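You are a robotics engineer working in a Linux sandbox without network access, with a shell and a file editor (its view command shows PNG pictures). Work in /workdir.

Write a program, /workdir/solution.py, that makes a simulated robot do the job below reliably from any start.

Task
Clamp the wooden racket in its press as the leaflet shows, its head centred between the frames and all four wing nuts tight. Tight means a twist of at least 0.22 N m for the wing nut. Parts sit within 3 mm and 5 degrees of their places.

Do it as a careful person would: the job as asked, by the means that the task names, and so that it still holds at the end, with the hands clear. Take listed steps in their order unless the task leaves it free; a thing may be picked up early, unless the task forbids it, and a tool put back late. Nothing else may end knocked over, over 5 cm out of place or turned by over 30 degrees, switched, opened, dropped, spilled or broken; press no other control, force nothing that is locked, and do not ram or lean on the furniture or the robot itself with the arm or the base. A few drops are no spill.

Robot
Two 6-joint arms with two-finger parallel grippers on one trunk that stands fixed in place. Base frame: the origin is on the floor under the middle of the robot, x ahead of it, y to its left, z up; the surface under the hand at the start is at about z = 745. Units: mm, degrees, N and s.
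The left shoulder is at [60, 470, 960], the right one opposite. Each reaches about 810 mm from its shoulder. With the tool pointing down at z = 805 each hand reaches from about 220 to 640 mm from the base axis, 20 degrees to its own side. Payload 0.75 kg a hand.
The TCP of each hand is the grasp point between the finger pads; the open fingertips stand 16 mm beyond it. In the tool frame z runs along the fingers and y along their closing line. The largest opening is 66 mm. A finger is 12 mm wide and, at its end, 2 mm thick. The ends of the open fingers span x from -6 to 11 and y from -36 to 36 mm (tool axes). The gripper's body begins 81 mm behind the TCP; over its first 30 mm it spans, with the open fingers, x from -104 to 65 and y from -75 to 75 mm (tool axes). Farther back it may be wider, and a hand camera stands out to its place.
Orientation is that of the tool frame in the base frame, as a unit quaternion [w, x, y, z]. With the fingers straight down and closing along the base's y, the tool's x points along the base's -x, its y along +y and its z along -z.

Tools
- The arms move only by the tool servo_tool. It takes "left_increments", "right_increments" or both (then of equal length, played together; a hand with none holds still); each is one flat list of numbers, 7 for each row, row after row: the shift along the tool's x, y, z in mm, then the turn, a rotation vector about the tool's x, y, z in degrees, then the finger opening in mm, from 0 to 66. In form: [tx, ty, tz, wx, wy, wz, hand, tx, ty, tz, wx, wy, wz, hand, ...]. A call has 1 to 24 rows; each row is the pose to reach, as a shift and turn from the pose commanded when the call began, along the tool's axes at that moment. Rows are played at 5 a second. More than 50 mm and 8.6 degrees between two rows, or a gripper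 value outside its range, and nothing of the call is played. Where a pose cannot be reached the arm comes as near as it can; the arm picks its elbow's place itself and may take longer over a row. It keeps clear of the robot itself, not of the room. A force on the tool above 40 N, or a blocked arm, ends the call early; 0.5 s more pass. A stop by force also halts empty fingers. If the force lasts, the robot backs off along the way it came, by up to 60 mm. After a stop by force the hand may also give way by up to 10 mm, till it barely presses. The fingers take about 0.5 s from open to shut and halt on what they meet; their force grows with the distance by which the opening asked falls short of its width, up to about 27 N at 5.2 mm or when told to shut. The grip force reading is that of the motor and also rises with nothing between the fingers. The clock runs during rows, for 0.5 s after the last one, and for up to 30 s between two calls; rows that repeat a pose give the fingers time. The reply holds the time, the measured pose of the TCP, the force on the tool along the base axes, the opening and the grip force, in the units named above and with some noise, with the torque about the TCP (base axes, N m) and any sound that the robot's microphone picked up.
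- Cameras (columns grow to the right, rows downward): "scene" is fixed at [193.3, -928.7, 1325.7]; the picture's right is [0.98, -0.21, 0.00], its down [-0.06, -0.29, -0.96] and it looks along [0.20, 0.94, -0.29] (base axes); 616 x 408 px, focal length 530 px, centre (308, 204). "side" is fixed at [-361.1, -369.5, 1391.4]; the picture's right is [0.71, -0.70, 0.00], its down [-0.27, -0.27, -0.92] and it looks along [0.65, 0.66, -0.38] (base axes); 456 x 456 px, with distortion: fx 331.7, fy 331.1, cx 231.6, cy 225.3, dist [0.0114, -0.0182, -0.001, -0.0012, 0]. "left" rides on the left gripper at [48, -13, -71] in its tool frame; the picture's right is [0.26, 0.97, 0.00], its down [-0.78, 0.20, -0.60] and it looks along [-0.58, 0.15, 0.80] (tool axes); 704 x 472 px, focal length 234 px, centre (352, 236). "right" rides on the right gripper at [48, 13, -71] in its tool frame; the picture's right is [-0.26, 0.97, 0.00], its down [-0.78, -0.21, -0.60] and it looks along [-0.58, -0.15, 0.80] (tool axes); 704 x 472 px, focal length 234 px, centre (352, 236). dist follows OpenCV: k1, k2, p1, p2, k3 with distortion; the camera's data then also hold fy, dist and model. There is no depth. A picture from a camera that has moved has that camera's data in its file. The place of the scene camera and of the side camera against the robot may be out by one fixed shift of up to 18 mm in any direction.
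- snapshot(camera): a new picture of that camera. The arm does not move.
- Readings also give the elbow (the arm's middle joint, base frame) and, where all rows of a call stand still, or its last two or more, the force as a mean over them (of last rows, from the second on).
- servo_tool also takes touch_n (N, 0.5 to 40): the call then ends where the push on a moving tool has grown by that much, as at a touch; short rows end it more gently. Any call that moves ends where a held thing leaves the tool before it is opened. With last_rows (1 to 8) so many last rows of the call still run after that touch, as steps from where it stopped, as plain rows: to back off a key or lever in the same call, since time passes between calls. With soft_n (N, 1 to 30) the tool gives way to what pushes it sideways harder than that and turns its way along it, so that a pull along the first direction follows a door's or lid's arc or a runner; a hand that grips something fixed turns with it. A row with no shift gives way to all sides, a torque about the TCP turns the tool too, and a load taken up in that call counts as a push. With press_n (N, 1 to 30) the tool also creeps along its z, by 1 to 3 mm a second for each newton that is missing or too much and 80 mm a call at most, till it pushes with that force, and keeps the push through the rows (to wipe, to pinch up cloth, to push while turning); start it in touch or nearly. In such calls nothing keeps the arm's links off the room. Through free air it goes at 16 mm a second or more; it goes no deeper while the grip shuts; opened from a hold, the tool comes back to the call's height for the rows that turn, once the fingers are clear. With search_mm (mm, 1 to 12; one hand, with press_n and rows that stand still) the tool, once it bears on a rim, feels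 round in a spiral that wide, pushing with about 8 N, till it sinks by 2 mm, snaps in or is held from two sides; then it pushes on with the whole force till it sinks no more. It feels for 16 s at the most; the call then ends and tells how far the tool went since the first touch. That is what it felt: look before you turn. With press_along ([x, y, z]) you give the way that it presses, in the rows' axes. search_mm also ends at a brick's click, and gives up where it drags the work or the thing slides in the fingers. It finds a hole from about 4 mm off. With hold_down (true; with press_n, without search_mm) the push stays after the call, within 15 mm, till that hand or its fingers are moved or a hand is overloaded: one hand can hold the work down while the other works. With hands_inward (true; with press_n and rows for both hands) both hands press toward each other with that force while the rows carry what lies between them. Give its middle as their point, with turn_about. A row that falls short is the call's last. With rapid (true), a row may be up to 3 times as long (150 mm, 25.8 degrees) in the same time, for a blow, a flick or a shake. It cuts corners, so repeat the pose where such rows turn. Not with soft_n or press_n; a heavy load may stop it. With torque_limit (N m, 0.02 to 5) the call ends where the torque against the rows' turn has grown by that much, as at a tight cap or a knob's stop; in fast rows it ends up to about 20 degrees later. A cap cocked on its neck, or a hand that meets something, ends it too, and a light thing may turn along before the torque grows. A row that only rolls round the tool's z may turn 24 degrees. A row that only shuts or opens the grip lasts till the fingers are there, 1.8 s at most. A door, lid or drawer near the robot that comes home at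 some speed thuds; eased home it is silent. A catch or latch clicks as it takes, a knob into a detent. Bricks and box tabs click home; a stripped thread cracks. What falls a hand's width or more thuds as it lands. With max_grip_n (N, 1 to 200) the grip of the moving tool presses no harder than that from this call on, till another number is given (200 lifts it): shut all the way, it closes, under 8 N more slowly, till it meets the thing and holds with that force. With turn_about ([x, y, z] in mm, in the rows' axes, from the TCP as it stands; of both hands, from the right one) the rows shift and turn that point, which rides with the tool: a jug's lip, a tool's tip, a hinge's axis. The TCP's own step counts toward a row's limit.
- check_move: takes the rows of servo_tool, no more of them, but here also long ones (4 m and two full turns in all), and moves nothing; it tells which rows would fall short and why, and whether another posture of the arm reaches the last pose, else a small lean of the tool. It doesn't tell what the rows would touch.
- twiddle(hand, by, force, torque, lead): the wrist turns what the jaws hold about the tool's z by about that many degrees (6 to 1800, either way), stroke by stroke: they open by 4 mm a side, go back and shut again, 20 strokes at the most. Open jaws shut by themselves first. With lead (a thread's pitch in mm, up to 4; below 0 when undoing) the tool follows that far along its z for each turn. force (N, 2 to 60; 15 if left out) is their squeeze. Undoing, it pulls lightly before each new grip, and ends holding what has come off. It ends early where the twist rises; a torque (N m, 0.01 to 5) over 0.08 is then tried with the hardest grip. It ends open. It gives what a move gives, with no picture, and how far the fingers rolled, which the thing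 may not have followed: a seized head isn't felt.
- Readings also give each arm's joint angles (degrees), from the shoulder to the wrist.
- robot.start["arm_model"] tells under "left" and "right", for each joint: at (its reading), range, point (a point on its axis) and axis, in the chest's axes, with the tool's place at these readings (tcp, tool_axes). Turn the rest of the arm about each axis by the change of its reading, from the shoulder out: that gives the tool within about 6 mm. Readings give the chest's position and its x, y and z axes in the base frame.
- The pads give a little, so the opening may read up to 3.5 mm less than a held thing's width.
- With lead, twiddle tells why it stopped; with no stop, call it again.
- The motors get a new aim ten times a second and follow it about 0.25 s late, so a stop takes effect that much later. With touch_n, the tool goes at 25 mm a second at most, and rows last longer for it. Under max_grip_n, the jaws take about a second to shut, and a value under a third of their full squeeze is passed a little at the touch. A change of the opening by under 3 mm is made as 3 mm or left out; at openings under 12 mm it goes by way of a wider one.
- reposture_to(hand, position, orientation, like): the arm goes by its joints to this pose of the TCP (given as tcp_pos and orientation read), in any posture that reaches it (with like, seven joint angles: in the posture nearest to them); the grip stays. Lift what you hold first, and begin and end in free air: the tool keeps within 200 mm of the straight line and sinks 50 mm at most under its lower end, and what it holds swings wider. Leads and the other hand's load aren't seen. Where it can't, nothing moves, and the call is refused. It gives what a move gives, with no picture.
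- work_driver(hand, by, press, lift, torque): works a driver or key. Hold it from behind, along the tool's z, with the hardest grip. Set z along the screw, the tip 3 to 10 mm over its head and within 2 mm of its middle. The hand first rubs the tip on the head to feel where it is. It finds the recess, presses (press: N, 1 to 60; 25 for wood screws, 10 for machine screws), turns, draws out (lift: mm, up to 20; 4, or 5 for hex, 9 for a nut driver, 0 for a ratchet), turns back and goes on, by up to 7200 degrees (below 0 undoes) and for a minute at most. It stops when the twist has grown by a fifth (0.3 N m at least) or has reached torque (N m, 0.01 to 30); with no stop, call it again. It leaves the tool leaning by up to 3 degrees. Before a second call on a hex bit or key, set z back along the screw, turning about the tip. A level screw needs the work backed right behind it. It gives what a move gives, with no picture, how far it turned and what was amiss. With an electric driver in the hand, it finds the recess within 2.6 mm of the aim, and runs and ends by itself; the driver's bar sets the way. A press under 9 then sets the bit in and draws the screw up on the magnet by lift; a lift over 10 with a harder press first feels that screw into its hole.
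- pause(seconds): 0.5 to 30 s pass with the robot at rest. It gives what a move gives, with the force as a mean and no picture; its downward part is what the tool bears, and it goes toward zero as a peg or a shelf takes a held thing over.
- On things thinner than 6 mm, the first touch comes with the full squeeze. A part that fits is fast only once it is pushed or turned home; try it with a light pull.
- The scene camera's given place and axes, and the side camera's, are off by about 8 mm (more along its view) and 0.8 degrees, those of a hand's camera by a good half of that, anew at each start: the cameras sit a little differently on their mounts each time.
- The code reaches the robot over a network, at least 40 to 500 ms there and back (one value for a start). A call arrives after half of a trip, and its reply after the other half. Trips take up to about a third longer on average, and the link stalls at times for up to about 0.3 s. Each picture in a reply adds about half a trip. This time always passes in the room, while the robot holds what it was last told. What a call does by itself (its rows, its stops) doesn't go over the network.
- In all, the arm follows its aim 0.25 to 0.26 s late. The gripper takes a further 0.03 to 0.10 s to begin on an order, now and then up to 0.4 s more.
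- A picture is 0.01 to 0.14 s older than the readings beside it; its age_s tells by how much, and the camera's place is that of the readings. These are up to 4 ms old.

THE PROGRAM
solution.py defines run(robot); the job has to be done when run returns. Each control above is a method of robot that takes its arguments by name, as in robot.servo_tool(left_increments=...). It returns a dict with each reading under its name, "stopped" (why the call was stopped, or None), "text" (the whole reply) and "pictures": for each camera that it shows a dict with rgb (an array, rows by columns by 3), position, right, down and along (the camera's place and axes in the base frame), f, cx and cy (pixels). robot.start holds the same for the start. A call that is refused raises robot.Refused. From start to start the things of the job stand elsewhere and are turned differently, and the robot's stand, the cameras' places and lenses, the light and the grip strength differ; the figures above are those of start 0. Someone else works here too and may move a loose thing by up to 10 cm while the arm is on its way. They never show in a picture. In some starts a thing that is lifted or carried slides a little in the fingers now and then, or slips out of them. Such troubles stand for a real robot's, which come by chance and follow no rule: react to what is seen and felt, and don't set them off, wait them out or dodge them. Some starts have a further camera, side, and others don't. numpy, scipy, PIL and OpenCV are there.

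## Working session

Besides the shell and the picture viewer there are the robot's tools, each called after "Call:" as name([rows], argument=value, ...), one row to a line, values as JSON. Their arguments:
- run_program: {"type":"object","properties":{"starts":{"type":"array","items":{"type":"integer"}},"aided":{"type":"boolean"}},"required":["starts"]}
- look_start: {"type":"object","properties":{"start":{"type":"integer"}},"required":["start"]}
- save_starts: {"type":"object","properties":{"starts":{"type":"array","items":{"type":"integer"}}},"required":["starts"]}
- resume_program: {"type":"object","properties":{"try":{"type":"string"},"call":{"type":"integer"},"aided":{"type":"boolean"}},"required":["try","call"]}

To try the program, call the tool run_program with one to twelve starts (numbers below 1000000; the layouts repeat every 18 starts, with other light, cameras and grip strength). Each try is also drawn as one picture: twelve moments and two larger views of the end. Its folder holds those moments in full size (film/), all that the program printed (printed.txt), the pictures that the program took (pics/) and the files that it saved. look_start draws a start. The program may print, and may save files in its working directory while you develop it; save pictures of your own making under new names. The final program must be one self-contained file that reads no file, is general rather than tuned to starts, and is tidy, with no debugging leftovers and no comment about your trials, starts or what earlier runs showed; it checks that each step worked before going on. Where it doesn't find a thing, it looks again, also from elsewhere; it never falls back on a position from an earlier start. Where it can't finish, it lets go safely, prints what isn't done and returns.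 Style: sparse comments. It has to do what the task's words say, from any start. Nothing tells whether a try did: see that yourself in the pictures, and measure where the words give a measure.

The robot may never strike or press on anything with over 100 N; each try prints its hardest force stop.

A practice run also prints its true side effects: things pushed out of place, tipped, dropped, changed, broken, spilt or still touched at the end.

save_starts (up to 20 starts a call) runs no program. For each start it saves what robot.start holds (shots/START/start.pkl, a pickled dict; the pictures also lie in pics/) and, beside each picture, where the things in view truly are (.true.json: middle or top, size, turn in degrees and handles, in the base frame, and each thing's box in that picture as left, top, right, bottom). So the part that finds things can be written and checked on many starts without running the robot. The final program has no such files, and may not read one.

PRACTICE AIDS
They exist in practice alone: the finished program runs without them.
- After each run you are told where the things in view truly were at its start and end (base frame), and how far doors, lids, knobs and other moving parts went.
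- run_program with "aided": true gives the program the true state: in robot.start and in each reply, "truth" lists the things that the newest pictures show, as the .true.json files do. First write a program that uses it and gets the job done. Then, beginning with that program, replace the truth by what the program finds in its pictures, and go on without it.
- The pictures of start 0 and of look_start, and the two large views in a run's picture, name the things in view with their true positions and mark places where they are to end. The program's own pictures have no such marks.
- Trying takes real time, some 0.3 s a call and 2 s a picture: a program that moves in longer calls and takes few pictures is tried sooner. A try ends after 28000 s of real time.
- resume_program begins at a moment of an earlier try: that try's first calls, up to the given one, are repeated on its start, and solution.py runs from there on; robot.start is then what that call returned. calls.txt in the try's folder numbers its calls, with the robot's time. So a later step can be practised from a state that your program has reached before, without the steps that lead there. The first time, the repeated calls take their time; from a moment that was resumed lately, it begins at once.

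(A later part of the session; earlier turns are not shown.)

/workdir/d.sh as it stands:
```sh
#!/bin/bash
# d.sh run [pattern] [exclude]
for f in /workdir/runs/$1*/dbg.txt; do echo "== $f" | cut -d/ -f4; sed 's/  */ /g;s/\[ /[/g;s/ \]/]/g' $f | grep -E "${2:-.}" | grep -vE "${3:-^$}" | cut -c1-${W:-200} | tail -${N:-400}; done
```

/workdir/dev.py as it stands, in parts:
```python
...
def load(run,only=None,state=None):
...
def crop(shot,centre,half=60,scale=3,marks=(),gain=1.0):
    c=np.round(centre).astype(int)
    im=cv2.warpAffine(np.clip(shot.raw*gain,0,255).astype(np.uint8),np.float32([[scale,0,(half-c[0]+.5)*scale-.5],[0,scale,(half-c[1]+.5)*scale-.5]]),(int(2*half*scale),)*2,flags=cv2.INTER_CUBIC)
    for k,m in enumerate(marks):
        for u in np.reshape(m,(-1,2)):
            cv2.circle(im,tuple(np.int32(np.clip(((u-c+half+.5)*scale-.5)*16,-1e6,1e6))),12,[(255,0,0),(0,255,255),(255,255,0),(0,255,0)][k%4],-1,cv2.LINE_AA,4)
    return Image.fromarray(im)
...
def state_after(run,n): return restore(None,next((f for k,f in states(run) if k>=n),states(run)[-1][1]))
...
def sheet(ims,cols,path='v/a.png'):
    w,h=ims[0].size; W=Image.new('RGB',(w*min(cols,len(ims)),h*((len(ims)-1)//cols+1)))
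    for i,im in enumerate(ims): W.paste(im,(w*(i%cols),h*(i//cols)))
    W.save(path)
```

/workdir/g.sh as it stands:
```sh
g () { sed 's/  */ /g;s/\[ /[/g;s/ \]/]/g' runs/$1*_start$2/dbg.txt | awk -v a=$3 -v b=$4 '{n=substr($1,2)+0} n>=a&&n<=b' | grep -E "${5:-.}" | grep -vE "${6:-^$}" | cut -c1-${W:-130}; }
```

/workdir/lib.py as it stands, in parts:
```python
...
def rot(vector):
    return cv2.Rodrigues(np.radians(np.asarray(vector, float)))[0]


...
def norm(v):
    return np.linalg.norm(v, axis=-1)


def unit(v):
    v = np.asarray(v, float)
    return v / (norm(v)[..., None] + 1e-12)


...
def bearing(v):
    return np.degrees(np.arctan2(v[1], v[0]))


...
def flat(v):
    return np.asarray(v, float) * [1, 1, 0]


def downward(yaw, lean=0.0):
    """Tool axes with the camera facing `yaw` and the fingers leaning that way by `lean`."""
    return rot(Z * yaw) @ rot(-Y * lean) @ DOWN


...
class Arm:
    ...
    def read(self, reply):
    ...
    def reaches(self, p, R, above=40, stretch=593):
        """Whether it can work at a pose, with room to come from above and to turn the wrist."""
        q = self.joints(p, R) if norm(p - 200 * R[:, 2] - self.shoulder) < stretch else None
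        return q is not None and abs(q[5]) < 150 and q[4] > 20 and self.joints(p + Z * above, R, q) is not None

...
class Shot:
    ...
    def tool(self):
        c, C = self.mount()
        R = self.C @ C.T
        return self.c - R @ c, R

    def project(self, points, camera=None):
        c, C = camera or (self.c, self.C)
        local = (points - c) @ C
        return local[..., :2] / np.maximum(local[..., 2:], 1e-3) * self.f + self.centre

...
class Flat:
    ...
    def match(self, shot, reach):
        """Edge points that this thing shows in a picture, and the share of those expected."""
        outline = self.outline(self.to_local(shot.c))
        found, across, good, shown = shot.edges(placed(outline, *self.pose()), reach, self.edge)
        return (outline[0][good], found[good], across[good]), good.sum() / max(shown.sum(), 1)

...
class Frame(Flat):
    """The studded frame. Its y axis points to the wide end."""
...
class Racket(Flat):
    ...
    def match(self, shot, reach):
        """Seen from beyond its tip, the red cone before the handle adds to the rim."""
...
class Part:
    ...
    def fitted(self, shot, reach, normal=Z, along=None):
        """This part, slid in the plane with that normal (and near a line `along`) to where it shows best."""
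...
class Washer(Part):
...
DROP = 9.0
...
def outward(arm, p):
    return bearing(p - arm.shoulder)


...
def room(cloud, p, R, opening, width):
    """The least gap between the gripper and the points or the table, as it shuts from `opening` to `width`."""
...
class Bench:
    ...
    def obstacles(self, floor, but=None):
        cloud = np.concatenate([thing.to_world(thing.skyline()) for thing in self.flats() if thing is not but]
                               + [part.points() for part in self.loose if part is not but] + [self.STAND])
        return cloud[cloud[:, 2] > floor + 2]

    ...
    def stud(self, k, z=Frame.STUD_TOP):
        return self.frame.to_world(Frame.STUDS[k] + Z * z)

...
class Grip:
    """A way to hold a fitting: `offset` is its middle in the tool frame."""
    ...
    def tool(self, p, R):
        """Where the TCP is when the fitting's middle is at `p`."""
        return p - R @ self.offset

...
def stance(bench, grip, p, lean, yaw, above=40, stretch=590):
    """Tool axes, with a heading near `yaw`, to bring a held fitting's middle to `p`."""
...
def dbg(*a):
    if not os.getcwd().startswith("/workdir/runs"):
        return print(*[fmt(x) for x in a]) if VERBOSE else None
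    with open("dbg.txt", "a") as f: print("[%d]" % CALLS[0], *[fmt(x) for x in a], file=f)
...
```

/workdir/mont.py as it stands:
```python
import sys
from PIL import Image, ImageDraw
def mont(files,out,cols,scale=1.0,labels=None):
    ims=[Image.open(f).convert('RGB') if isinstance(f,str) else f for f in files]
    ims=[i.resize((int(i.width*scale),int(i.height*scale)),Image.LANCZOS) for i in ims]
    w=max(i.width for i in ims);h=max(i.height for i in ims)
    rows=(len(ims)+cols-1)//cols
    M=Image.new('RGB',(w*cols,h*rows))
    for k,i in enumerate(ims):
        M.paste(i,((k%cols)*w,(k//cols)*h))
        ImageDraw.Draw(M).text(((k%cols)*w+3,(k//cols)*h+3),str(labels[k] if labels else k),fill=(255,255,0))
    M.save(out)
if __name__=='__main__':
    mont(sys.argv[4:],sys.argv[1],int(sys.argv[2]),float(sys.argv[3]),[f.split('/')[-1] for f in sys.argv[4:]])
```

```bash
cd /workdir; N=60 W=170 ./d.sh 040 'TROUBLE|DROP|TEXT' 
```

```text
040_start0
[201] DROP spacer 3 0.81 [426.99 161.34 840.15] [-105.24 -153.84 95.15]
[203] TROUBLE slip_on staged drop
[486] DROP washer 1 0.23 [380.64 90.55 837.15] [-118.62 -267. 92.15]
[488] TROUBLE slip_on staged drop
[641] DROP wing nut 0 0.22 [470.39 129.39 839.35] [-29.54 -226.65 94.35]
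[643] TROUBLE start_nut staged drop
[726] TEXT servo_tool stopped in row 2 (left hand): the held thing left the tool; the commanded pose is now the measured one
040_start13
[118] DROP spacer 1 0.69 [375.01 247.56 837.33] [-98.15 19.99 92.33]
[120] TROUBLE slip_on staged drop
[563] DROP washer 2 0.64 [480.71 96.24 838.05] [2.6 -203.17 93.05]
[565] TROUBLE slip_on staged drop
[851] DROP wing nut 1 0.37 [321.2 172.55 838.11] [-154.99 -122.97 93.11]
[853] TROUBLE start_nut staged drop
[1033] TEXT servo_tool stopped in row 2 (left hand): the held thing left the tool; the commanded pose is now the measured one
040_start15
[117] TROUBLE slip_on the spacer is no longer there
[202] DROP spacer 3 0.68 [396.4 83.84 838.16] [-119. -165.75 93.16]
[204] TROUBLE slip_on staged drop
[545] DROP washer 3 0.86 [414.38 191.8 838.99] [-82.6 -155.43 93.99]
[547] TROUBLE slip_on staged drop
[596] TROUBLE slip_on the washer has turned in the fingers
[647] TROUBLE slip_on the washer has turned in the fingers
[696] TROUBLE slip_on the washer has turned in the fingers
[747] TROUBLE slip_on the washer has turned in the fingers
[804] TROUBLE slip_on the washer has turned in the fingers
[836] TROUBLE slip_on the washer does not lie as it seemed
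[856] TROUBLE slip_on the washer does not lie as it seemed
040_start16
[165] DROP spacer 2 0.76 [545.98 87.67 836.23] [7.22 -137.11 91.23]
[167] TROUBLE slip_on staged drop
[558] DROP washer 2 0.90 [571.91 232.93 837.9] [58.82 -151.47 92.9]
[560] TROUBLE slip_on staged drop
[1033] DROP wing nut 3 0.79 [411.73 214.18 838.43] [-101.45 -169.41 93.43]
[1035] TROUBLE start_nut staged drop
040_start2
[112] DROP spacer 1 0.61 [366.03 221.05 837.89] [-143.57 -36.55 92.89]
[114] TROUBLE slip_on staged drop
[629] DROP washer 1 0.79 [388.8 340.49 838.4] [-99.99 11.03 93.4]
[631] TROUBLE slip_on staged drop
[743] TROUBLE slip_on the washer has turned in the fingers
[828] TROUBLE start_nut the wing nut is no longer there
[965] DROP wing nut 1 0.70 [364.8 308.77 838.64] [-122.89 -21.49 93.64]
[967] TROUBLE start_nut staged drop
040_start3
[81] DROP spacer 0 0.54 [465.94 138.33 839.51] [3.16 -21.38 94.51]
[83] TROUBLE slip_on staged drop
[225] TROUBLE slip_on a stud is out of reach
[265] TROUBLE slip_on a stud is out of reach
[303] TROUBLE slip_on a stud is out of reach
[612] TROUBLE slip_on the washer has turned in the fingers
[708] DROP washer 1 0.58 [348.01 169.37 838.1] [-107.21 -109.11 93.1]
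[710] TROUBLE slip_on staged drop
[786] TROUBLE slip_on the washer has turned in the fingers
[1024] TROUBLE slip_on no further washer was found
[1073] TROUBLE slip_on the washer is no longer there
[1104] TROUBLE slip_on the washer is no longer there
[1126] TROUBLE slip_on the washer is no longer there
[1148] TROUBLE slip_on the washer is no longer there
[1179] TROUBLE slip_on the washer is no longer there
[1234] TROUBLE slip_on no washer could be taken
[1244] TROUBLE slip_on no washer could be taken
040_start4
[55] TROUBLE slip_on the spacer is no longer there
[120] DROP spacer 1 0.33 [318.77 29.94 838.51] [-160.97 -182.19 93.51]
[122] TROUBLE slip_on staged drop
[480] DROP washer 0 0.31 [404.32 79.82 838.17] [-54.68 -198.61 93.17]
[482] TROUBLE slip_on staged drop
[718] DROP wing nut 0 0.17 [332.17 82.51 837.4] [-126.86 -197.39 92.4]
[720] TROUBLE start_nut staged drop
040_start5
[123] DROP spacer 2 1.00 [540.52 173.75 837.74] [76.62 -118.07 92.74]
[125] TROUBLE slip_on staged drop
[386] DROP washer 2 0.65 [460.86 83.48 837.7] [2.54 -213.8 92.7]
[388] TROUBLE slip_on staged drop
[846] TEXT servo_tool stopped in row 6 (left hand): the held thing left the tool; the commanded pose is now the measured one
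[846] TROUBLE start_nut the left arm was stopped: stopped in row 6 (left hand): the held thing left the tool; the commanded pose is now the measured one
[912] DROP wing nut 3 0.83 [366.96 153.29 838.14] [-95.19 -149.46 93.14]
[914] TROUBLE start_nut staged drop
040_start8
[55] TROUBLE slip_on the spacer is no longer there
[105] DROP spacer 1 0.79 [396.29 386.65 838.63] [-76.32 31.26 93.63]
[107] TROUBLE slip_on staged drop
[393] DROP washer 2 0.17 [366.94 18.38 837.8] [-111.3 -339.17 92.8]
[395] TROUBLE slip_on staged drop
[806] DROP wing nut 3 0.98 [395.84 235.61 838.52] [-78.66 -122.48 93.52]
[808] TROUBLE start_nut staged drop
040_start9
[226] DROP spacer 3 0.38 [359.64 35.58 837.38] [-164.9 -222.98 92.38]
[227] TEXT servo_tool heard: thud
[228] TEXT servo_tool heard: thud
[228] TROUBLE slip_on staged drop
[361] TROUBLE slip_on no further spacer was found
[484] TROUBLE slip_on no further spacer was found
[607] TROUBLE slip_on no further spacer was found
[731] TROUBLE slip_on no further spacer was found
[854] TROUBLE slip_on no further spacer was found
[978] TROUBLE slip_on no further spacer was found
[1102] TROUBLE slip_on no further spacer was found
```

```bash
cd /workdir && . ./g.sh; echo S0; W=170 g 040 0 690 760 . 'track|cand'; echo S13;  W=170 g 040 13 1005 1050 . 'track|cand'; echo S5; W=170 g 040 5 825 850 . 'track|cand'
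```

```text
S0
[690] scan win[442 -141 761]/90:0.49 win[427 -79 764]/0:0.48 win[430 -22 764]/0:0.42 win[471 129 755]/0:0.36
[693] close wing nut [470.25 128.85 755.] [-0.82 -0.4 0.] 0.00 0.71 grip left -4.00 0
[697] shut [0.02 -0.12 -0.08] 13.40
[699] held wing nut 13.40 [0.71 0.49 0.52 0.28 0.31 0.2 0.52 0.41 0.33 0.25] [0.4 -0.2 0.27]
[704] held wing nut 13.40 [0.65 0.45 0.55 0.26 0.35 0.26 0.48 0.4 0.31 0.21] [-0.16 -0.17 -0.07]
[704] washer [0.81 -0.66 0.] 0.85
[704] washer [0.83 -0.45 0.] 0.78
[704] sighted [0.85 -0.47 -0.18] 0.03
[714] onto wing nut 0 0 [-0.07 0.28 2.57] [-0.53 0.06 -7.14]
[716] held wing nut 13.30 [0.55 0.41 0.41 0.24 0.2 0.23 0.36 0.45 0.22 0.25] [0.13 0.03 0.07]
[717] first stroke 0.05 [0.54 -1.57 -8.21]
[723] stroke [-1.44 -2.31 -3.54] 0.04 20.00 None
[726] TEXT servo_tool stopped in row 2 (left hand): the held thing left the tool; the commanded pose is now the measured one
[727] stroke [-1.92 -0.91 -3.86] 0.09 20.20 None
[731] stroke [-2.53 -1.83 -3.18] 0.04 20.40 None
[735] stroke [-1.22 -2.22 -1.24] 0.07 20.00 None
[739] stroke [-1.12 -1.62 -1.35] 0.03 20.40 None
[743] stroke [-1.33 -2.02 -1.55] 0.04 20.00 None
[747] stroke [-0.1 -1.71 -0.22] 0.00 20.40 None
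[751] stroke [0.19 -2.32 -0.31] 0.08 20.00 None
[755] stroke [-0.61 -0.82 0.05] 0.05 20.30 None
S13
[1008] shut [0.28 0.1 -0.29] 13.20
[1010] held wing nut 13.20 [0.74 0.45 0.54 0.2 0.31 0.2 0.52 0.45 0.34 0.25] [-0.02 -0.04 -0.]
[1015] held wing nut 13.20 [0.7 0.45 0.55 0.3 0.28 0.29 0.49 0.41 0.31 0.28] [-0.05 0.09 -0.05]
[1015] washer [0.45 -0.26 0.] 0.77
[1015] washer [1.43 -0.7 0.] 0.76
[1015] sighted [1.12 0.23 -1.65] 0.39
[1019] onto wing nut 2 0 [-0.01 0.43 2.39] [-1.03 0.39 -4.78]
[1021] held wing nut 13.20 [0.68 0.47 0.52 0.28 0.29 0.2 0.5 0.48 0.29 0.3] [-0.06 -0.02 -0.03]
[1022] first stroke 0.05 [0.32 -2.01 -5.09]
[1030] stroke [-1.45 -0.52 -1.98] 0.01 19.70 None
[1033] TEXT servo_tool stopped in row 2 (left hand): the held thing left the tool; the commanded pose is now the measured one
[1034] stroke [-2.92 -1.64 -2.05] 0.08 19.90 None
[1038] stroke [-2.23 -2.24 -1.52] 0.06 20.40 None
[1042] stroke [-1.33 -1.41 -0.12] 0.06 20.20 None
[1046] stroke [-0.14 -0.87 0.99] -0.02 19.70 None
[1050] stroke [-0.64 0.03 -0.51] 0.06 20.20 None
S5
[825] shut [-0.7 0.88 1.17] 34.30
[827] held wing nut 33.50 [0.63 0.36 0.5 0.46 0.26 0.24 0.67 0.56 0.73 0.48] [0.24 -0.38 0.05]
[827] restage wing nut [260. 0. 762.2] 90.00 0.00
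[835] staged [0.06 -0.46 -1.2] 90.00 0.70
[840] close wing nut [259.63 1.56 761.] [-0.43 2.02 0.] 90.00 0.60 grip left 70.00 -16
[844] alight 0 1.37 5.00 1.00
[845] shut [1.53 -0.58 1.28] 34.00
[846] TEXT servo_tool stopped in row 6 (left hand): the held thing left the tool; the commanded pose is now the measured one
[846] TROUBLE start_nut the left arm was stopped: stopped in row 6 (left hand): the held thing left the tool; the commanded pose is now the measured one
```

```bash
cd /workdir && . ./g.sh; echo S3; W=190 g 040 3 190 345 . 'track|cand|alight'; 
```

```text
S3
[191] spacer [0.2 0.34 0.] 0.60
[191] spacer [-0.48 1.49 0.] 0.63
[191] sighted [-0.03 0.37 -1.21] 1.32
[191] CHECKPOINT 2 slip_on clock 437.30 cpu 35.92
[196] close spacer [470.19 -188.5 749.75] [0.24 -0.76 0.] 0.00 0.78 grip right 30.00 0
[200] shut [-2.41 3.57 0.91] 16.70
[202] held spacer 16.70 [0.85] [-0.35 -0.27 -0.25]
[202] restage spacer [350. -15. 750.95] 0.62 0.00
[210] staged [0.14 0.76 -1.2] 0.00 0.75
[215] close spacer [347.66 -13.17 749.75] [-2.47 1.07 0.] 0.00 0.80 grip left 300.00 18
[223] shut [-0.02 -0.38 0.83] 16.70
[225] held spacer 16.70 [0.76] [1.39 -0.15 0.72]
[225] TROUBLE slip_on a stud is out of reach
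[237] spacer [-1.27 7.1 0.] 0.14
[248] scan spa[350 -14 750]/0:0.77 spa[273 -277 759]/0:0.74 was[330 -249 764]/0:0.71 was[328 -193 764]/0:0.70 win[388 -247 764]/0:0.50 was[332 -306 764]/0:0.65 win[385 -135 764]/0:0.49 win[3
[255] scan spa[273 -277 759]/0:0.74 win[388 -247 764]/0:0.50 was[332 -306 764]/0:0.65 win[390 -304 764]/0:0.49 spa[351 -14 750]/0:0.80 was[326 -137 764]/0:0.72 was[329 -195 764]/0:0.70 win[3
[259] close spacer [348.6 -13.11 749.75] [-2.03 0.9 0.] 0.00 0.80 grip left 300.00 18
[263] shut [0.31 -0.34 -0.6] 16.70
[265] held spacer 16.70 [0.73] [1.33 -0.22 0.71]
[265] TROUBLE slip_on a stud is out of reach
[275] spacer [-0.45 7.61 0.] 0.15
[286] scan was[329 -193 764]/0:0.75 spa[273 -277 759]/0:0.78 was[332 -306 764]/0:0.73 spa[350 -14 750]/0:0.76 was[326 -136 764]/0:0.72 was[330 -250 764]/0:0.71 win[390 -304 764]/0:0.51 win[3
[293] scan was[329 -193 764]/0:0.75 spa[273 -277 759]/0:0.78 was[332 -306 764]/0:0.73 was[330 -250 764]/0:0.71 win[390 -304 764]/0:0.51 spa[351 -14 750]/0:0.85 win[386 -136 764]/0:0.58 win[3
[297] close spacer [348.55 -12.71 749.75] [-2.58 1.46 0.] 0.00 0.82 grip left 300.00 18
[301] shut [0.84 -0.35 -0.09] 16.70
[303] held spacer 16.70 [0.73] [0.97 -0.18 0.52]
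[303] TROUBLE slip_on a stud is out of reach
[313] spacer [-0.97 7.61 0.] 0.14
[324] scan spa[273 -277 759]/0:0.76 was[332 -306 764]/0:0.70 was[329 -193 764]/0:0.69 was[330 -249 764]/0:0.68 win[390 -304 764]/0:0.52 was[326 -136 764]/0:0.67 win[388 -248 764]/0:0.50 win[
[331] scan spa[273 -277 759]/0:0.76 was[332 -306 764]/0:0.70 was[330 -249 764]/0:0.68 win[390 -304 764]/0:0.52 win[388 -248 764]/0:0.50 win[386 -192 764]/0:0.47 spa[352 -16 750]/0:0.83 was[3
[335] close spacer [349.92 -14.48 749.75] [-2.34 1.08 0.] 0.00 0.78 grip left 300.00 18
[341] shut [-1.28 -0.36 0.02] 16.50
[343] held spacer 16.50 [0.73] [1. -0.29 0.55]
```

```bash
cd /workdir && . ./g.sh; echo S15; W=190 g 040 15 545 700 . 'track|cand|scan'; echo ...; W=150 g 040 15 800 900 . 'track|cand'; echo S3;  W=190 g 040 3 585 615 . 'track|cand|scan'; W=160 g 040 3 708 850 . 'track|cand'; echo S2; W=160 g 040 2 715 790 . 'track|cand|scan'
```

```text
S15
[545] DROP washer 3 0.86 [414.38 191.8 838.99] [-82.6 -155.43 93.99]
[547] TROUBLE slip_on staged drop
[552] washer [-1.87 6.07 0.] 0.14
[583] close washer [412.87 194.46 746.5] [-1.28 1.48 0.] 0.00 0.44 grip left 270.00 0
[587] alight 0 0.22 1.00 1.10
[588] alight 1.20 0.12 2.80 1.10
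[589] shut [0.39 0.31 -0.98] 20.80
[591] held washer 20.80 [0.35 0.16 0.16 0.16 0.15 0.09] [0.42 -0.02 0.23]
[596] held washer 20.80 [0.18 0.11 0.21 0.13 0.24 0.33] [-6.07 -1.13 -3.01]
[596] TROUBLE slip_on the washer has turned in the fingers
[611] washer [1.5 7.61 0.] 0.17
[633] close washer [412.73 199.34 746.5] [-1.28 0.97 0.] 0.00 0.48 grip left 270.00 0
[637] alight 0 0.70 -1.10 1.40
[638] alight 1.20 1.81 -0.10 1.40
[639] alight 2.40 1.41 0.80 1.40
[640] shut [0.76 0.04 -1.08] 20.80
[642] held washer 20.80 [0.37 0.17 0.18 0.17 0.16 0.09] [0.64 -0.11 0.35]
[647] held washer 20.80 [0.16 0.06 0.17 0.07 0.18 0.16] [-3.78 -0.15 -1.93]
[647] TROUBLE slip_on the washer has turned in the fingers
[662] washer [1.34 7.7 0.] 0.14
[683] close washer [412.83 202.52 746.5] [-0.96 1.01 0.] 0.00 0.39 grip left 270.00 0
[687] alight 0 0.88 0.90 1.20
[688] alight 1.20 0.29 3.00 1.20
[689] shut [-0.24 -0.61 -1.19] 20.80
[691] held washer 20.80 [0.3 0.1 0.16 0.1 0.16 0.11] [0.36 -0.03 0.19]
[696] held washer 20.80 [0.14 0.1 0.11 0.12 0.19 0.14] [-3.37 0.7 -1.84]
[696] TROUBLE slip_on the washer has turned in the fingers
...
[800] alight 0 -0.12 0.30 1.70
[801] alight 1.20 0.27 3.00 1.70
[802] shut [-0.09 -0.59 -1.11] 20.80
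[804] held washer 20.80 [0.18 0.08 0.23 0.07 0.33 0.2] [-1.74 -0.22 -0.87]
[804] TROUBLE slip_on the washer has turned in the fingers
[814] washer [0.65 6.81 0.] 0.14
[825] scan win[427 -132 764]/0:0.52 win[428 -20 764]/0:0.51 win[426 -188 764]/0:0.50 win[428 -75 764]/0:0.49
[833] scan win[427 -132 764]/0:0.52 win[428 -20 764]/0:0.51 win[426 -188 764]/0:0.50 win[428 -75 764]/0:0.49 was[603 223 746]/0:0.49 was[418 208 746]/
[836] close washer [587.41 223.74 751.49] [-15.91 0.87 4.99] 28.00 0.41 grip left 345.00 9
[836] TROUBLE slip_on the washer does not lie as it seemed
[841] washer [-4.38 -4.45 0.] 0.17
[852] scan was[418 208 746]/0:0.44 was[587 224 751]/28:0.41 win[427 -75 764]/0:0.51 win[426 -187 764]/0:0.50 win[426 -131 764]/0:0.49 win[428 -20 764]
[856] close washer [416.57 208.25 751.49] [-1.09 0.33 4.99] 28.00 0.38 grip left 90.00 36
[856] TROUBLE slip_on the washer does not lie as it seemed
[857] CHECKPOINT fail clock 1590.30 cpu 171.94
[862] together [0.59 0.83 0.55] [-0.06 0.13 -0.19 0.16 -0.1 0.42] (476 116 191)
[862] REL [500.79 346.76 -0.66] racket [-0.86 -0.89 0.3] top [-0.19 0.79 0.06] TRUE [1.29 -0.29] [-0.01 1.]
[867] clasp top frame [0.72 -0.29 0.58] 25.70 [0.19 0.13 0.08]
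[868] slide [-4.23 -10.75 -0.59]
[869] slide [-2.08 -3.81 -0.37]
[870] slide [-2.09 -3.14 -0.37]
[871] slide [-2.18 -3.2 -0.37]
[878] together [0.59 0.99 0.7] [0.45 -0.25 -0.1 -0.3 -0.11 -0.02] (481 122 226)
[878] REL [520.27 249.83 0.32] racket [-1.01 -0.63 0.16] top [0.9 -2.31 0.03] TRUE [1.27 -0.31] [0.99 -1.01]
[883] clasp top frame [-0.26 0.27 1.03] 25.70 [-0.03 0.76 -0.02]
[884] slide [-0.11 -3.97 -0.4]
[885] slide [-0.54 -3.6 -0.39]
[886] slide [-1.45 -2.48 -0.38]
[887] slide [-1.85 -2.18 -0.27]
[894] together [0.62 1. 0.67] [0.2 -0.14 -0.11 -0.12 0.15 -0.08] (494 121 229)
[894] REL [521.8 247.61 0.16] racket [-0.89 -0.6 0.13] top [1.49 -2.23 0.01] TRUE [0.96 -0.31] [0.99 -2.]
S3
[588] together [0.64 0.94 0.62] [-0.96 0.46 -2.82 0.64 -0.51 -0.5] (484 118 179)
[588] REL [458.09 275.6 -1.52] racket [0.97 -0.32 -0.52] top [-0.4 -0.69 -0.41] TRUE [2.32 -0.37] [-1.03 0.97]
[588] racket [0.96 -0.34 -0.52] [2.61 -0.09 -0.32]
[588] CHECKPOINT 8 centre_racket clock 1345.80 cpu 87.51
[601] close washer [324.32 -135.53 763.5] [-2.04 0.24 0.] 0.00 0.70 grip left 285.00 27
[605] shut [0.83 -1.02 0.81] 20.50
[607] held washer 20.50 [0.68 0.38 0.32 0.36 0.3 0.49] [0.34 0.03 0.17]
[612] held washer 20.50 [0.39 0.22 0.29 0.13 0.28 0.42] [0.58 -0.64 0.36]
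[612] TROUBLE slip_on the washer has turned in the fingers
[708] DROP washer 1 0.58 [348.01 169.37 838.1] [-107.21 -109.11 93.1]
[710] TROUBLE slip_on staged drop
[715] washer [6.43 -5.67 0.] 0.14
[724] scan was[330 -249 764]/0:0.71 was[332 -306 764]/0:0.69 win[389 -247 764]/0:0.50 win[390 -304 764]/0:0.49 win[385 -135 764]/0:0.48 win[386 -192 764]/0:0.46
[733] scan was[330 -249 764]/0:0.71 was[332 -306 764]/0:0.69 win[389 -247 764]/0:0.50 win[390 -304 764]/0:0.49 win[385 -135 764]/0:0.48 win[386 -192 764]/0:0.46
[741] scan win[390 -304 764]/0:0.49 was[330 -249 764]/0:0.78 win[389 -248 764]/0:0.55 win[387 -191 764]/0:0.52 win[385 -135 764]/0:0.51 was[332 -306 764]/0:0.56
[744] close washer [330.21 -248.75 763.5] [0.25 0.68 0.] 0.00 0.79 grip right 90.00 0
[750] shut [0.97 0.91 -0.03] 20.90
[752] held washer 20.90 [0.75 0.48 0.32 0.47 0.25 0.19] [-0.17 -0.31 -0.16]
[752] restage washer [326.84 -137.32 764.7] 0.00 0.00
[760] staged [-0.2 0.84 -1.2] 0.00 0.79
[765] close washer [324.47 -136.03 763.5] [-2.17 0.44 0.] 0.00 0.69 grip left 285.00 27
[769] shut [0.08 -1.27 0.28] 20.70
[771] held washer 20.70 [0.65 0.4 0.3 0.36 0.28 0.47] [-0.21 0.11 -0.12]
[776] held washer 20.70 [0.49 0.32 0.28 0.22 0.24 0.39] [0.46 0.48 0.19]
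[776] stud [-2.51 -1.29 0.] 0.69
[776] stud [-0.84 1.26 0.] 0.40
[776] sighted [0.26 -2.93 -2.94] 1.26
[784] onto washer 1 0 [-0.41 0.32 4.5] [0.57 0.58 -4.51]
[786] held washer 20.50 [0.23 0.08 0.31 0.06 0.32 0.32] [2.15 -0.77 1.19]
[786] TROUBLE slip_on the washer has turned in the fingers
[798] washer [1.09 -6.5 0.] 0.15
[807] scan was[332 -306 764]/0:0.73 was[327 -137 764]/0:0.71 win[387 -191 764]/0:0.52 win[390 -304 764]/0:0.50 win[388 -248 764]/0:0.46 win[385 -136 764]/0:0.46
[814] scan win[390 -303 764]/0:0.56 was[327 -137 764]/0:0.70 win[389 -247 764]/0:0.52 win[384 -135 764]/0:0.52 was[332 -306 764]/0:0.66 win[386 -191 764]/0:0.49
[818] close washer [324.9 -136.1 763.5] [-1.97 0.88 0.] 0.00 0.71 grip left 285.00 27
[826] shut [-0.6 0.24 -2.83] 20.50
[828] held washer 20.50 [0.66 0.41 0.28 0.33 0.28 0.56] [0.58 0.39 0.29]
[833] held washer 20.50 [0.62 0.37 0.34 0.32 0.33 0.57] [0.25 0.16 0.12]
[833] stud [-1.41 -1.04 0.] 0.59
[833] stud [0.3 4.47 0.] 0.48
[833] sighted [-0. -2.23 -2.65] 4.02
[840] held washer 20.50 [0.46 0.28 0.29 0.26 0.25 0.38] [0.32 0.79 0.09]
[840] stud [-3.51 -1.1 0.] 0.62
[840] stud [-1.99 4.24 0.] 0.37
[840] sighted [-1.39 -2.78 -2.79] 2.57
[848] onto washer 1 0 [0.48 -0.02 2.38] [-0.06 0.75 -7.4]
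[850] held washer 20.50 [0.53 0.3 0.31 0.24 0.3 0.49] [0.34 0.21 0.17]
S2
[717] shut [0.44 0.07 -0.33] 21.10
[719] held washer 21.10 [0.69 0.56 0.26 0.53 0.22 0.17] [-0.28 -0.47 -0.24]
[719] restage washer [362.18 -8.09 764.7] 0.00 0.00
[727] staged [-0.64 -1.1 -1.2] 0.00 0.65
[732] close washer [361.46 -8.61 763.5] [-0.09 0.58 0.] 0.00 0.76 grip left 270.00 0
[736] shut [0.07 0.99 -1.52] 20.50
[738] held washer 20.50 [0.68 0.55 0.24 0.55 0.18 0.11] [-0.17 0.19 -0.11]
[743] held washer 20.50 [0.19 0.17 0.15 0.18 0.23 0.14] [-3.11 -0.08 -1.57]
[743] TROUBLE slip_on the washer has turned in the fingers
[758] washer [-1.65 6.24 0.] 0.18
[780] close washer [360.66 -5.52 763.5] [0.79 0.48 0.] 0.00 0.76 grip left 270.00 0
[788] shut [-0.43 -0.21 0.48] 20.50
[790] held washer 20.50 [0.65 0.53 0.26 0.53 0.19 0.08] [-0.28 0.15 -0.15]
```

```bash
cd /workdir && cat > an33.py <<'EOF'
from dev import *
ims=[]
for r,ns in (('040_start15',[583,591,596,647,804]),('040_start3',[607,612,786,850]),('040_start2',[738,743,795])):
    job,shots=load(r+'/',only=ns)
    for n in ns:
        if n not in shots: continue
        s=shots[n]; p,R=s.tool()
        im=crop(s,s.project(p+R@[3.5,0,14+(40 if n==583 else 0)]),50,3,gain=1.2)
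        from PIL import ImageDraw
        ImageDraw.Draw(im).text((3,3),f'{r[4:]} {n}',fill=(255,0,0)); ims.append(im)
sheet(ims,4)
EOF
python3 an33.py
```

```text
(no output)
```

View /workdir/v/a.png

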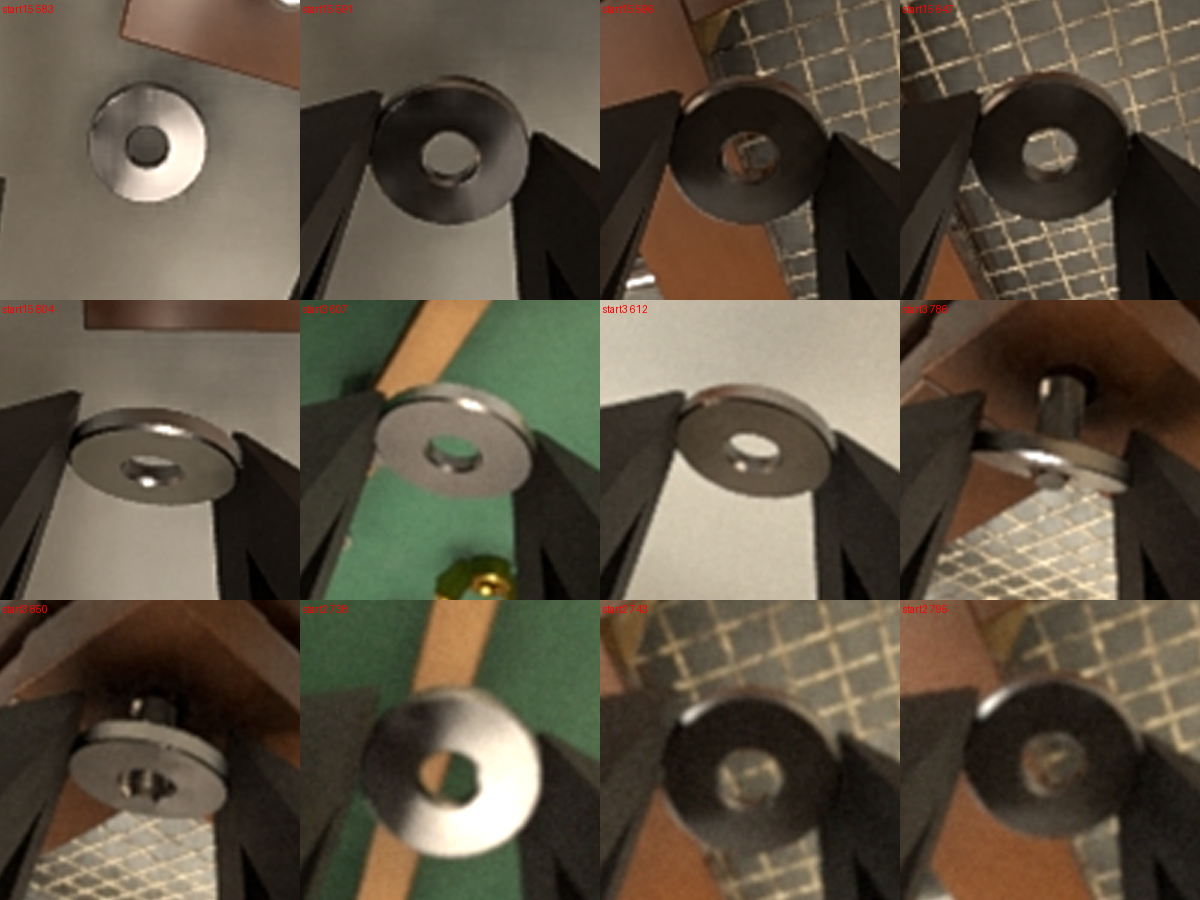

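```bash
cd /workdir && sed -n 1,128p src/b_shot.py
```

```text
class Shot:
    """A picture from a hand camera, with the camera's true pose."""

    def __init__(self, arm, picture):
        self.arm, self.opening = arm, arm.opening
        self.rgb = cv2.GaussianBlur(picture["rgb"].astype(np.float32), (0, 0), 0.7)
        self.size = np.array(self.rgb.shape[1::-1])
        self.f, self.centre = picture["f"], np.array([picture["cx"], picture["cy"]]) - 0.5
        self.told = (np.array(picture["position"], float),
                     np.array([picture["right"], picture["down"], picture["along"]], float).T)
        if len(arm.mounts) < 12:
            arm.mounts.append(np.c_[arm.told[1].T @ (self.told[0] - arm.told[0]), arm.told[1].T @ self.told[1]])
        self.links, self.loads = arm.chain.links(arm.q)[:2], arm.chain.loads(arm.q)
        self.update()
        if arm.cast is None:
            arm.cast = self.table_colour()
        self.rgb /= arm.cast

    def update(self):
        self.c, self.C = self.camera(self.arm.errors)
        self.clear = self.beside_fingers()

    def camera(self, errors):
        c, C = self.told
        c, C = c + C @ errors[12:15], C @ rot(errors[15:18])
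        for axis, point, angle in list(zip(*self.links, errors[:6] + errors[6:12] * self.loads))[::-1]:
            turn = rot(axis * angle)
            c, C = point + turn @ (c - point), turn @ C
        turn, pivot = rot(errors[21:24]), self.links[1][1]
        return pivot + turn @ (c - pivot) + errors[18:21], turn @ C

    def mount(self, errors=None):
        """The camera's pose in the tool frame."""
        errors = self.arm.errors if errors is None else errors
        nominal = np.mean(self.arm.mounts, 0)
        return nominal[:, 0] + nominal[:, 1:] @ errors[12:15], nominal[:, 1:] @ rot(errors[15:18])

    def tool(self):
        c, C = self.mount()
        R = self.C @ C.T
        return self.c - R @ c, R

    def project(self, points, camera=None):
        c, C = camera or (self.c, self.C)
        local = (points - c) @ C
        return local[..., :2] / np.maximum(local[..., 2:], 1e-3) * self.f + self.centre

    def ground(self, pixels, z):
        rays = np.concatenate([(pixels - self.centre) / self.f, np.ones_like(pixels[..., :1])], -1) @ self.C.T
        return self.c + rays * ((z - self.c[2]) / np.minimum(rays[..., 2:], -1e-3))

    def sample(self, image, pixels):
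        uv = np.clip(pixels, -9, 4000).astype(np.float32).reshape(len(pixels), -1, 2)
        return cv2.remap(image, uv, None, cv2.INTER_LINEAR).reshape(pixels.shape[:-1] + image.shape[2:])

    def sees(self, pixels):
        return self.sample(self.clear, pixels) > 0.99

    def beside_fingers(self):
        mask = np.ones(self.rgb.shape[:2], np.float32)
        for side in (1, -1):
            corners = np.array([[-21, 5.5, -38], [-1.4, 0, TIP], [8.3, 0, TIP], [8.3, 2, TIP], [13, 12, -7]])
            uv = self.project((corners + [0, self.opening / 2, 0]) * [1, side, 1], self.mount())
            rim = uv[0] + (uv[0] - uv[1]) * 3
            outline = [rim, *uv, uv[-1] + [side * 900, -60], [uv[-1][0] + side * 900, rim[1]]]
            cv2.fillPoly(mask, [np.int32(outline)], 0)
        return cv2.erode(mask, np.ones((5, 5) if self.arm.errors.any() else (25, 25)))

    def table_colour(self):
        pixels = np.mgrid[:self.size[0]:4, :self.size[1]:4].reshape(2, -1).T.astype(float)
        at = self.ground(pixels, TABLE)
        near = (norm(flat(at - self.c)) < 400) & (at[:, 0] > 250) & self.sees(pixels)
        colours = self.sample(self.rgb, pixels[near])
        colour = np.median(colours[colours[:, 2] > np.percentile(colours[:, 2], 55)], 0)
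        return colour / 175

    def edges(self, outline, reach, kind, camera=None):
        """Where the picture shows each point of an outline (points, tangents, outward normals)."""
        points, tangents, normals = outline
        uv = self.project(points, camera)
        across = unit((self.project(points + tangents, camera) - uv) @ [[0, -1], [1, 0]])
        across *= np.sign(((self.project(points + normals, camera) - uv) * across).sum(1))[:, None]
        steps = np.arange(-reach - 4, reach + 4.1, 0.5)
        profile = self.sample(self.rgb, uv[:, None] + across[:, None] * steps[:, None])
        signal, plausible = kind(profile, profile[:, 2:-14] + 4, profile[:, 14:-2] + 4)
        slope = gaussian_filter1d(signal, 1.4, axis=1, order=1)[:, 8:-8] * 2
        each = np.arange(len(uv))
        best = np.clip((slope * plausible).argmax(1), 1, slope.shape[1] - 2)
        a, b, c = (slope[each, best + k] for k in (-1, 0, 1))
        found = uv + across * (steps[8 + best] + 0.25 * (a - c) / np.minimum(a - 2 * b + c, -1e-6))[:, None]
        shown = self.sees(found) if camera is None else True
        shown &= ((found > 5) & (found < self.size - 6)).all(1)
        good = shown & plausible[each, best] & (b > 5) & (b >= np.maximum(a, c))
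        return found, across, good, shown


def ramp(value, low, high):
    return np.clip((value - low) / (high - low), 0, 1)


def redness(rgb):
    return np.log(rgb[..., 0] / rgb[..., 1])


def warmth(rgb):
    return np.log(rgb[..., 0] / rgb[..., 2])


def wood_edge(profile, inside, outside):
    return profile[..., 2], (warmth(inside) > warmth(outside) + 0.15) & (redness(inside) > 0.1)


def felt_edge(profile, inside, outside):
    return profile[..., 0], (redness(inside) < -0.15) & (warmth(outside) > 0.1)


def rim_edge(profile, inside, outside):
    return profile[..., 2] - 1.15 * profile[..., 1], (np.abs(redness(inside) - 0.23) < 0.2) & (warmth(inside) > 0.25)


def dark_edge(profile, inside, outside):
    return profile[..., 0], inside.max(-1) < 0.5 * outside.max(-1)


def segment(a, b, normal, count):
    a, b = np.array(a, float), np.array(b, float)
```

```bash
cd /workdir && cat > an34.py <<'EOF'
from dev import *
import os,sys
lib.VERBOSE=False
def collect(r):
    txt=open(f'runs/{r}/dbg.txt').read().split('\n'); out=[]; lean=0; z=0
    for l in txt:
        m=re.match(r'\[(\d+)\] close washer \[(.*?)\].* (\S+) \S+ grip (\w+) (\S+) (\S+)$',l)
        if m: lean=float(m[6]); z=float(m[2].split()[2]); tilt=float(m[3])
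        m=re.match(r'\[(\d+)\] held washer',l)
        if m and tilt<5: out.append((int(m[1]),lean,z))
    job,shots=load(r+'/',only=[o[0] for o in out])
    res=[]
    for n,lean,z in out:
        if n not in shots: continue
        s=shots[n]; s.arm=type('A',(),dict())() if 0 else s.arm
        part=Washer([400,0,z]); g=Grip(s.arm,part,z-1.5 if z<760 or z>770 else 754,0,lean)
        res.append((r,n,lean,g.offset,g.axes,s))
    return res
def terms(exp,shot,R,w):
    old=lib.compare
    def cmp(rgb,clear,likeness,drawings):
        d=list(drawings)
        full=next(old(rgb,clear,likeness,d)); edges=2*next(old(rgb,clear,lambda x:0*x[...,0],d))
        yield w*edges+(1-w)*(2*full-edges)
    lib.compare=cmp
    try: return exp.fitted(shot,6,unit(exp.p-shot.c),R[:,0])
    finally: lib.compare=old
def one(r):
    out=[]
    for r,n,lean,off,axes,s in collect(r):
        p,R=s.tool(); row=[]
        for w in (0.5,0.75,1.0):
            f=[]
            for pivot in (0,-20,20,-40,40,65):
                e=Washer(p+R@off,rot(R[:,1]*pivot)@R@axes); f.append(terms(e,s,R,w))
            row.append(([x.score for x in f],((f[0].p-p)@R-off)[0]))
        out.append((r,n,lean,row))
    return out
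if __name__=='__main__':
    from multiprocessing import Pool
    runs=sorted(os.path.basename(r) for r in glob.glob('runs/03[89]_*')+glob.glob('runs/040_*'))
    res=sum(Pool(2).map(one,runs),[]); pickle.dump(res,open('held.pkl','wb'))
    for i,w in enumerate((0.5,0.75,1.0)):
        S=np.array([r[3][i][0] for r in res]); dx=np.array([r[3][i][1] for r in res]); m=S[:,0]-S[:,1:].max(1)
        print(w,len(S),'score pct',np.percentile(S[:,0],[0,1,5,50]).round(2),'margin pct',np.percentile(m,[0,1,5,20,50]).round(2),'n<0',(m<0).sum(),'n<-.06',(m<-.06).sum(),'|dx|>2',(abs(dx)>2).sum())
        if w==1: print([(res[j][0][4:],res[j][1],res[j][2],S[j].round(2).tolist()) for j in np.argsort(m)[:12]])
EOF
time python3 an34.py
```

```text
0.5 453 score pct [0.09 0.16 0.27 0.61] margin pct [-0.24 -0.2  -0.05  0.04  0.12] n<0 52 n<-.06 21 |dx|>2 29
0.75 453 score pct [0.18 0.33 0.4  0.61] margin pct [-0.28 -0.2  -0.05  0.06  0.15] n<0 46 n<-.06 16 |dx|>2 27
1.0 453 score pct [0.21 0.31 0.39 0.66] margin pct [-0.34 -0.22 -0.06  0.04  0.16] n<0 58 n<-.06 26 |dx|>2 28
[('start15', 804, -24.0, [0.21, 0.21, 0.27, 0.24, 0.41, 0.55]), ('start46', 525, 27.0, [0.28, 0.25, 0.6, 0.17, 0.52, 0.29]), ('start21', 522, 27.0, [0.31, 0.18, 0.55, 0.1, 0.58, 0.4]), ('start0', 501, 0.0, [0.42, 0.39, 0.65, 0.4, 0.65, 0.44]), ('start13', 660, 0.0, [0.33, 0.34, 0.45, 0.35, 0.55, 0.29]), ('start2', 674, 0.0, [0.48, 0.38, 0.7, 0.41, 0.46, 0.35]), ('start3', 786, 27.0, [0.25, 0.13, 0.34, 0.1, 0.46, 0.3]), ('start39', 648, 27.0, [0.51, 0.34, 0.72, 0.25, 0.66, 0.57]), ('start2', 624, 3.0, [0.38, 0.3, 0.57, 0.3, 0.53, 0.41]), ('start15', 422, 0.0, [0.55, 0.4, 0.7, 0.37, 0.38, 0.36]), ('start39', 534, 27.0, [0.5, 0.28, 0.63, 0.32, 0.57, 0.59]), ('start28', 596, 24.0, [0.56, 0.34, 0.43, 0.24, 0.55, 0.68])]
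real	1m14.794s
user	2m11.466s
sys	0m4.898s
```

```bash
cd /workdir && cat > an35.py <<'EOF'
from dev import *
from PIL import ImageDraw
res=pickle.load(open('held.pkl','rb'))
P=(0,-20,20,-40,40,65)
def verdict(S):
    S=np.array(S)-0.06*(np.array(P)!=0); return P[S.argmax()],S.max()
sel=[r for r in res if any(abs(verdict(r[3][i][0])[0])>20 for i in range(3))]
print(len(sel)); ims=[]
for r,n,lean,row in sel[:35]:
    job,shots=load(r+'/',only=[n]); s=shots[n]; p,R=s.tool()
    im=crop(s,s.project(p+R@[3.5,0,14]),42,2,gain=1.3)
    ImageDraw.Draw(im).text((2,2),f'{r[1:3]}/{r[9:]} {n} L{lean:.0f}\n'+' '.join('%d'%verdict(x[0])[0] for x in row),fill=(0,255,255)); ims.append(im)
sheet(ims,7)
EOF
python3 an35.py
```

```text
25
```

View /workdir/v/a.png

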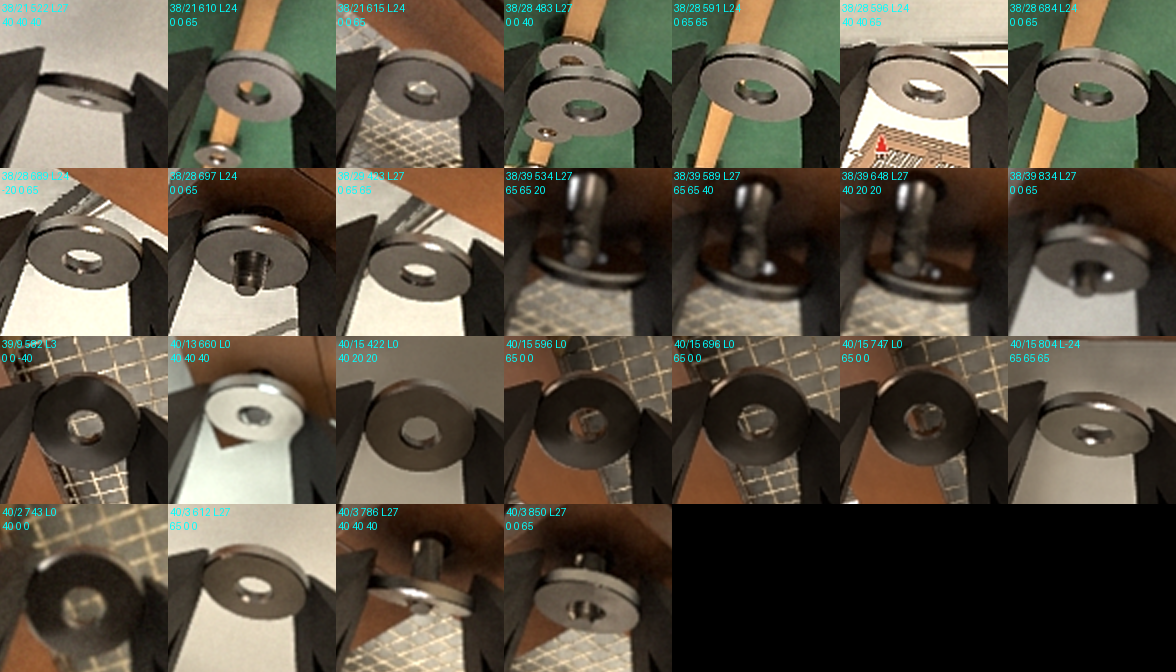

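```bash
cd /workdir && . ./g.sh; W=210 g 040 3 870 1250 'scan|close|TROUBLE|CHECK' | awk '{k=$0; sub(/^\[[0-9]+\]/,"",k); print}' | sed -E 's/win\[[^]]*\]\/[0-9]+:[0-9.]+ ?//g' | awk 'NF>2' | head -50; cat > an36.py <<'EOF'
from dev import *
lib.VERBOSE=False
job=state_after('040_start3',191); b=job.bench; left=job.left
k=2; seat=Frame.THICK; kind=Spacer
p=b.stud(k,seat+kind.height/2+DROP); print(p, norm(flat(p-left.shoulder)))
for lean in range(0,40,3):
    g=Grip(left,kind(p),p[2]-8,0,lean); R=stance(b,g,p,lean,outward(left,p),75,582)
    g2=Grip(left,kind([348,-13,749.75]),745,300,lean); g2.offset=g2.offset+[1.4,0,.7]
    R2=stance(b,g2,p,lean,outward(left,p),60,595)
    print(lean,g.offset,None if R is None else (round(bearing(-R[:,0])),norm(g.tool(p,R)-200*R[:,2]-left.shoulder).round()),g2.offset,None if R2 is None else round(bearing(-R2[:,0])))
    if lean==18:
        cloud=b.obstacles(p[2]-4.75,g2.part); cloud=cloud[norm(flat(cloud-p))>3]
        for turn in range(-45,46,15):
            R=downward(outward(left,p)+turn,lean); at=g2.tool(p,R)
            print('   ',turn,left.reaches(at,R,60,595),room(cloud,at,R,30,18),room(cloud,g.tool(p,R),R,30,18))
EOF
python3 an36.py
```

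```text
[878] close washer [324.78 -136.3 763.5] [-1.95 0.31 0.] 0.00 0.70 grip left 285.00 27
[907] CHECKPOINT 11 slip_on clock 2089.40 cpu 160.20
[1024] TROUBLE slip_on no further washer was found
[1070] scan was[662 199 746]/0:0.48
[1073] close washer [648.72 194.78 746.5] [-13.2 -3.92 0.] 0.00 0.22 grip left 330.00 30
[1073] TROUBLE slip_on the washer is no longer there
[1101] scan was[589 411 746]/0:0.46
[1104] close washer [589.57 400.96 746.5] [1. -9.77 0.] 0.00 0.22 grip left 30.00 0
[1104] TROUBLE slip_on the washer is no longer there
[1123] scan was[335 405 746]/0:0.49
[1126] close washer [335.31 392.52 746.5] [0.66 -12.14 0.] 0.00 0.25 grip left 345.00 3
[1126] TROUBLE slip_on the washer is no longer there
[1145] scan was[589 380 746]/0:0.56
[1148] close washer [589.37 369.94 746.5] [0.85 -9.72 0.] 0.00 0.27 grip left 0.00 0
[1148] TROUBLE slip_on the washer is no longer there
[1176] scan was[549 127 746]/0:0.52
[1179] close washer [542.3 141.09 751.49] [-6.89 14.11 4.99] 28.00 0.17 grip left 300.00 9
[1179] TROUBLE slip_on the washer is no longer there
[1234] scan was[764 -26 746]/0:0.47
[1234] TROUBLE slip_on no washer could be taken
[1244] scan was[764 -26 746]/0:0.47 
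[1244] TROUBLE slip_on no washer could be taken
[1244] CHECKPOINT fail clock 3215.10 cpu 394.76
[537.01  39.66 768.75] 642.5807169904388
0 [ 3.5  0.  12.5] None [ 4.9  0.  13.2] None
3 [ 3.5  0.  12.5] None [ 4.9  0.  13.4] None
6 [ 3.5  0.  12.5] None [ 4.9  -0.   13.63] None
9 [ 3.5  0.  12.5] None [ 4.9   0.   13.87] None
12 [ 3.5  0.  12.5] None [ 4.9  -0.   14.09] None
15 [ 3.5  0.  12.5] None [ 4.9  -0.   14.31] None
18 [ 3.5  0.  12.5] (-42, np.float64(580.0)) [ 4.9   0.   14.53] -42
    -45 False 6.0 6.0
    -30 False 6.0 6.0
    -15 False 6.0 6.0
    0 True 6.0 6.0
    15 False 6.0 6.0
    30 False 6.0 6.0
    45 False 6.0 6.0
21 [ 3.5  0.  12.5] (-42, np.float64(570.0)) [ 4.9  -0.   14.74] -42
24 [ 3.5  0.  12.5] (-42, np.float64(559.0)) [ 4.9  -0.   14.95] -42
27 [ 3.5  0.  12.5] (-42, np.float64(549.0)) [ 4.9   0.   15.16] -42
30 [ 3.5  0.  12.5] (-42, np.float64(539.0)) [ 4.9   0.   15.37] -42
33 [ 3.5  0.  12.5] (-42, np.float64(530.0)) [ 4.9   0.   15.58] -42
36 [ 3.5  0.  12.5] (-42, np.float64(521.0)) [ 4.9 -0.  15.8] -42
39 [ 3.5  0.  12.5] (-57, np.float64(518.0)) [ 4.9   0.   16.02] -57
```

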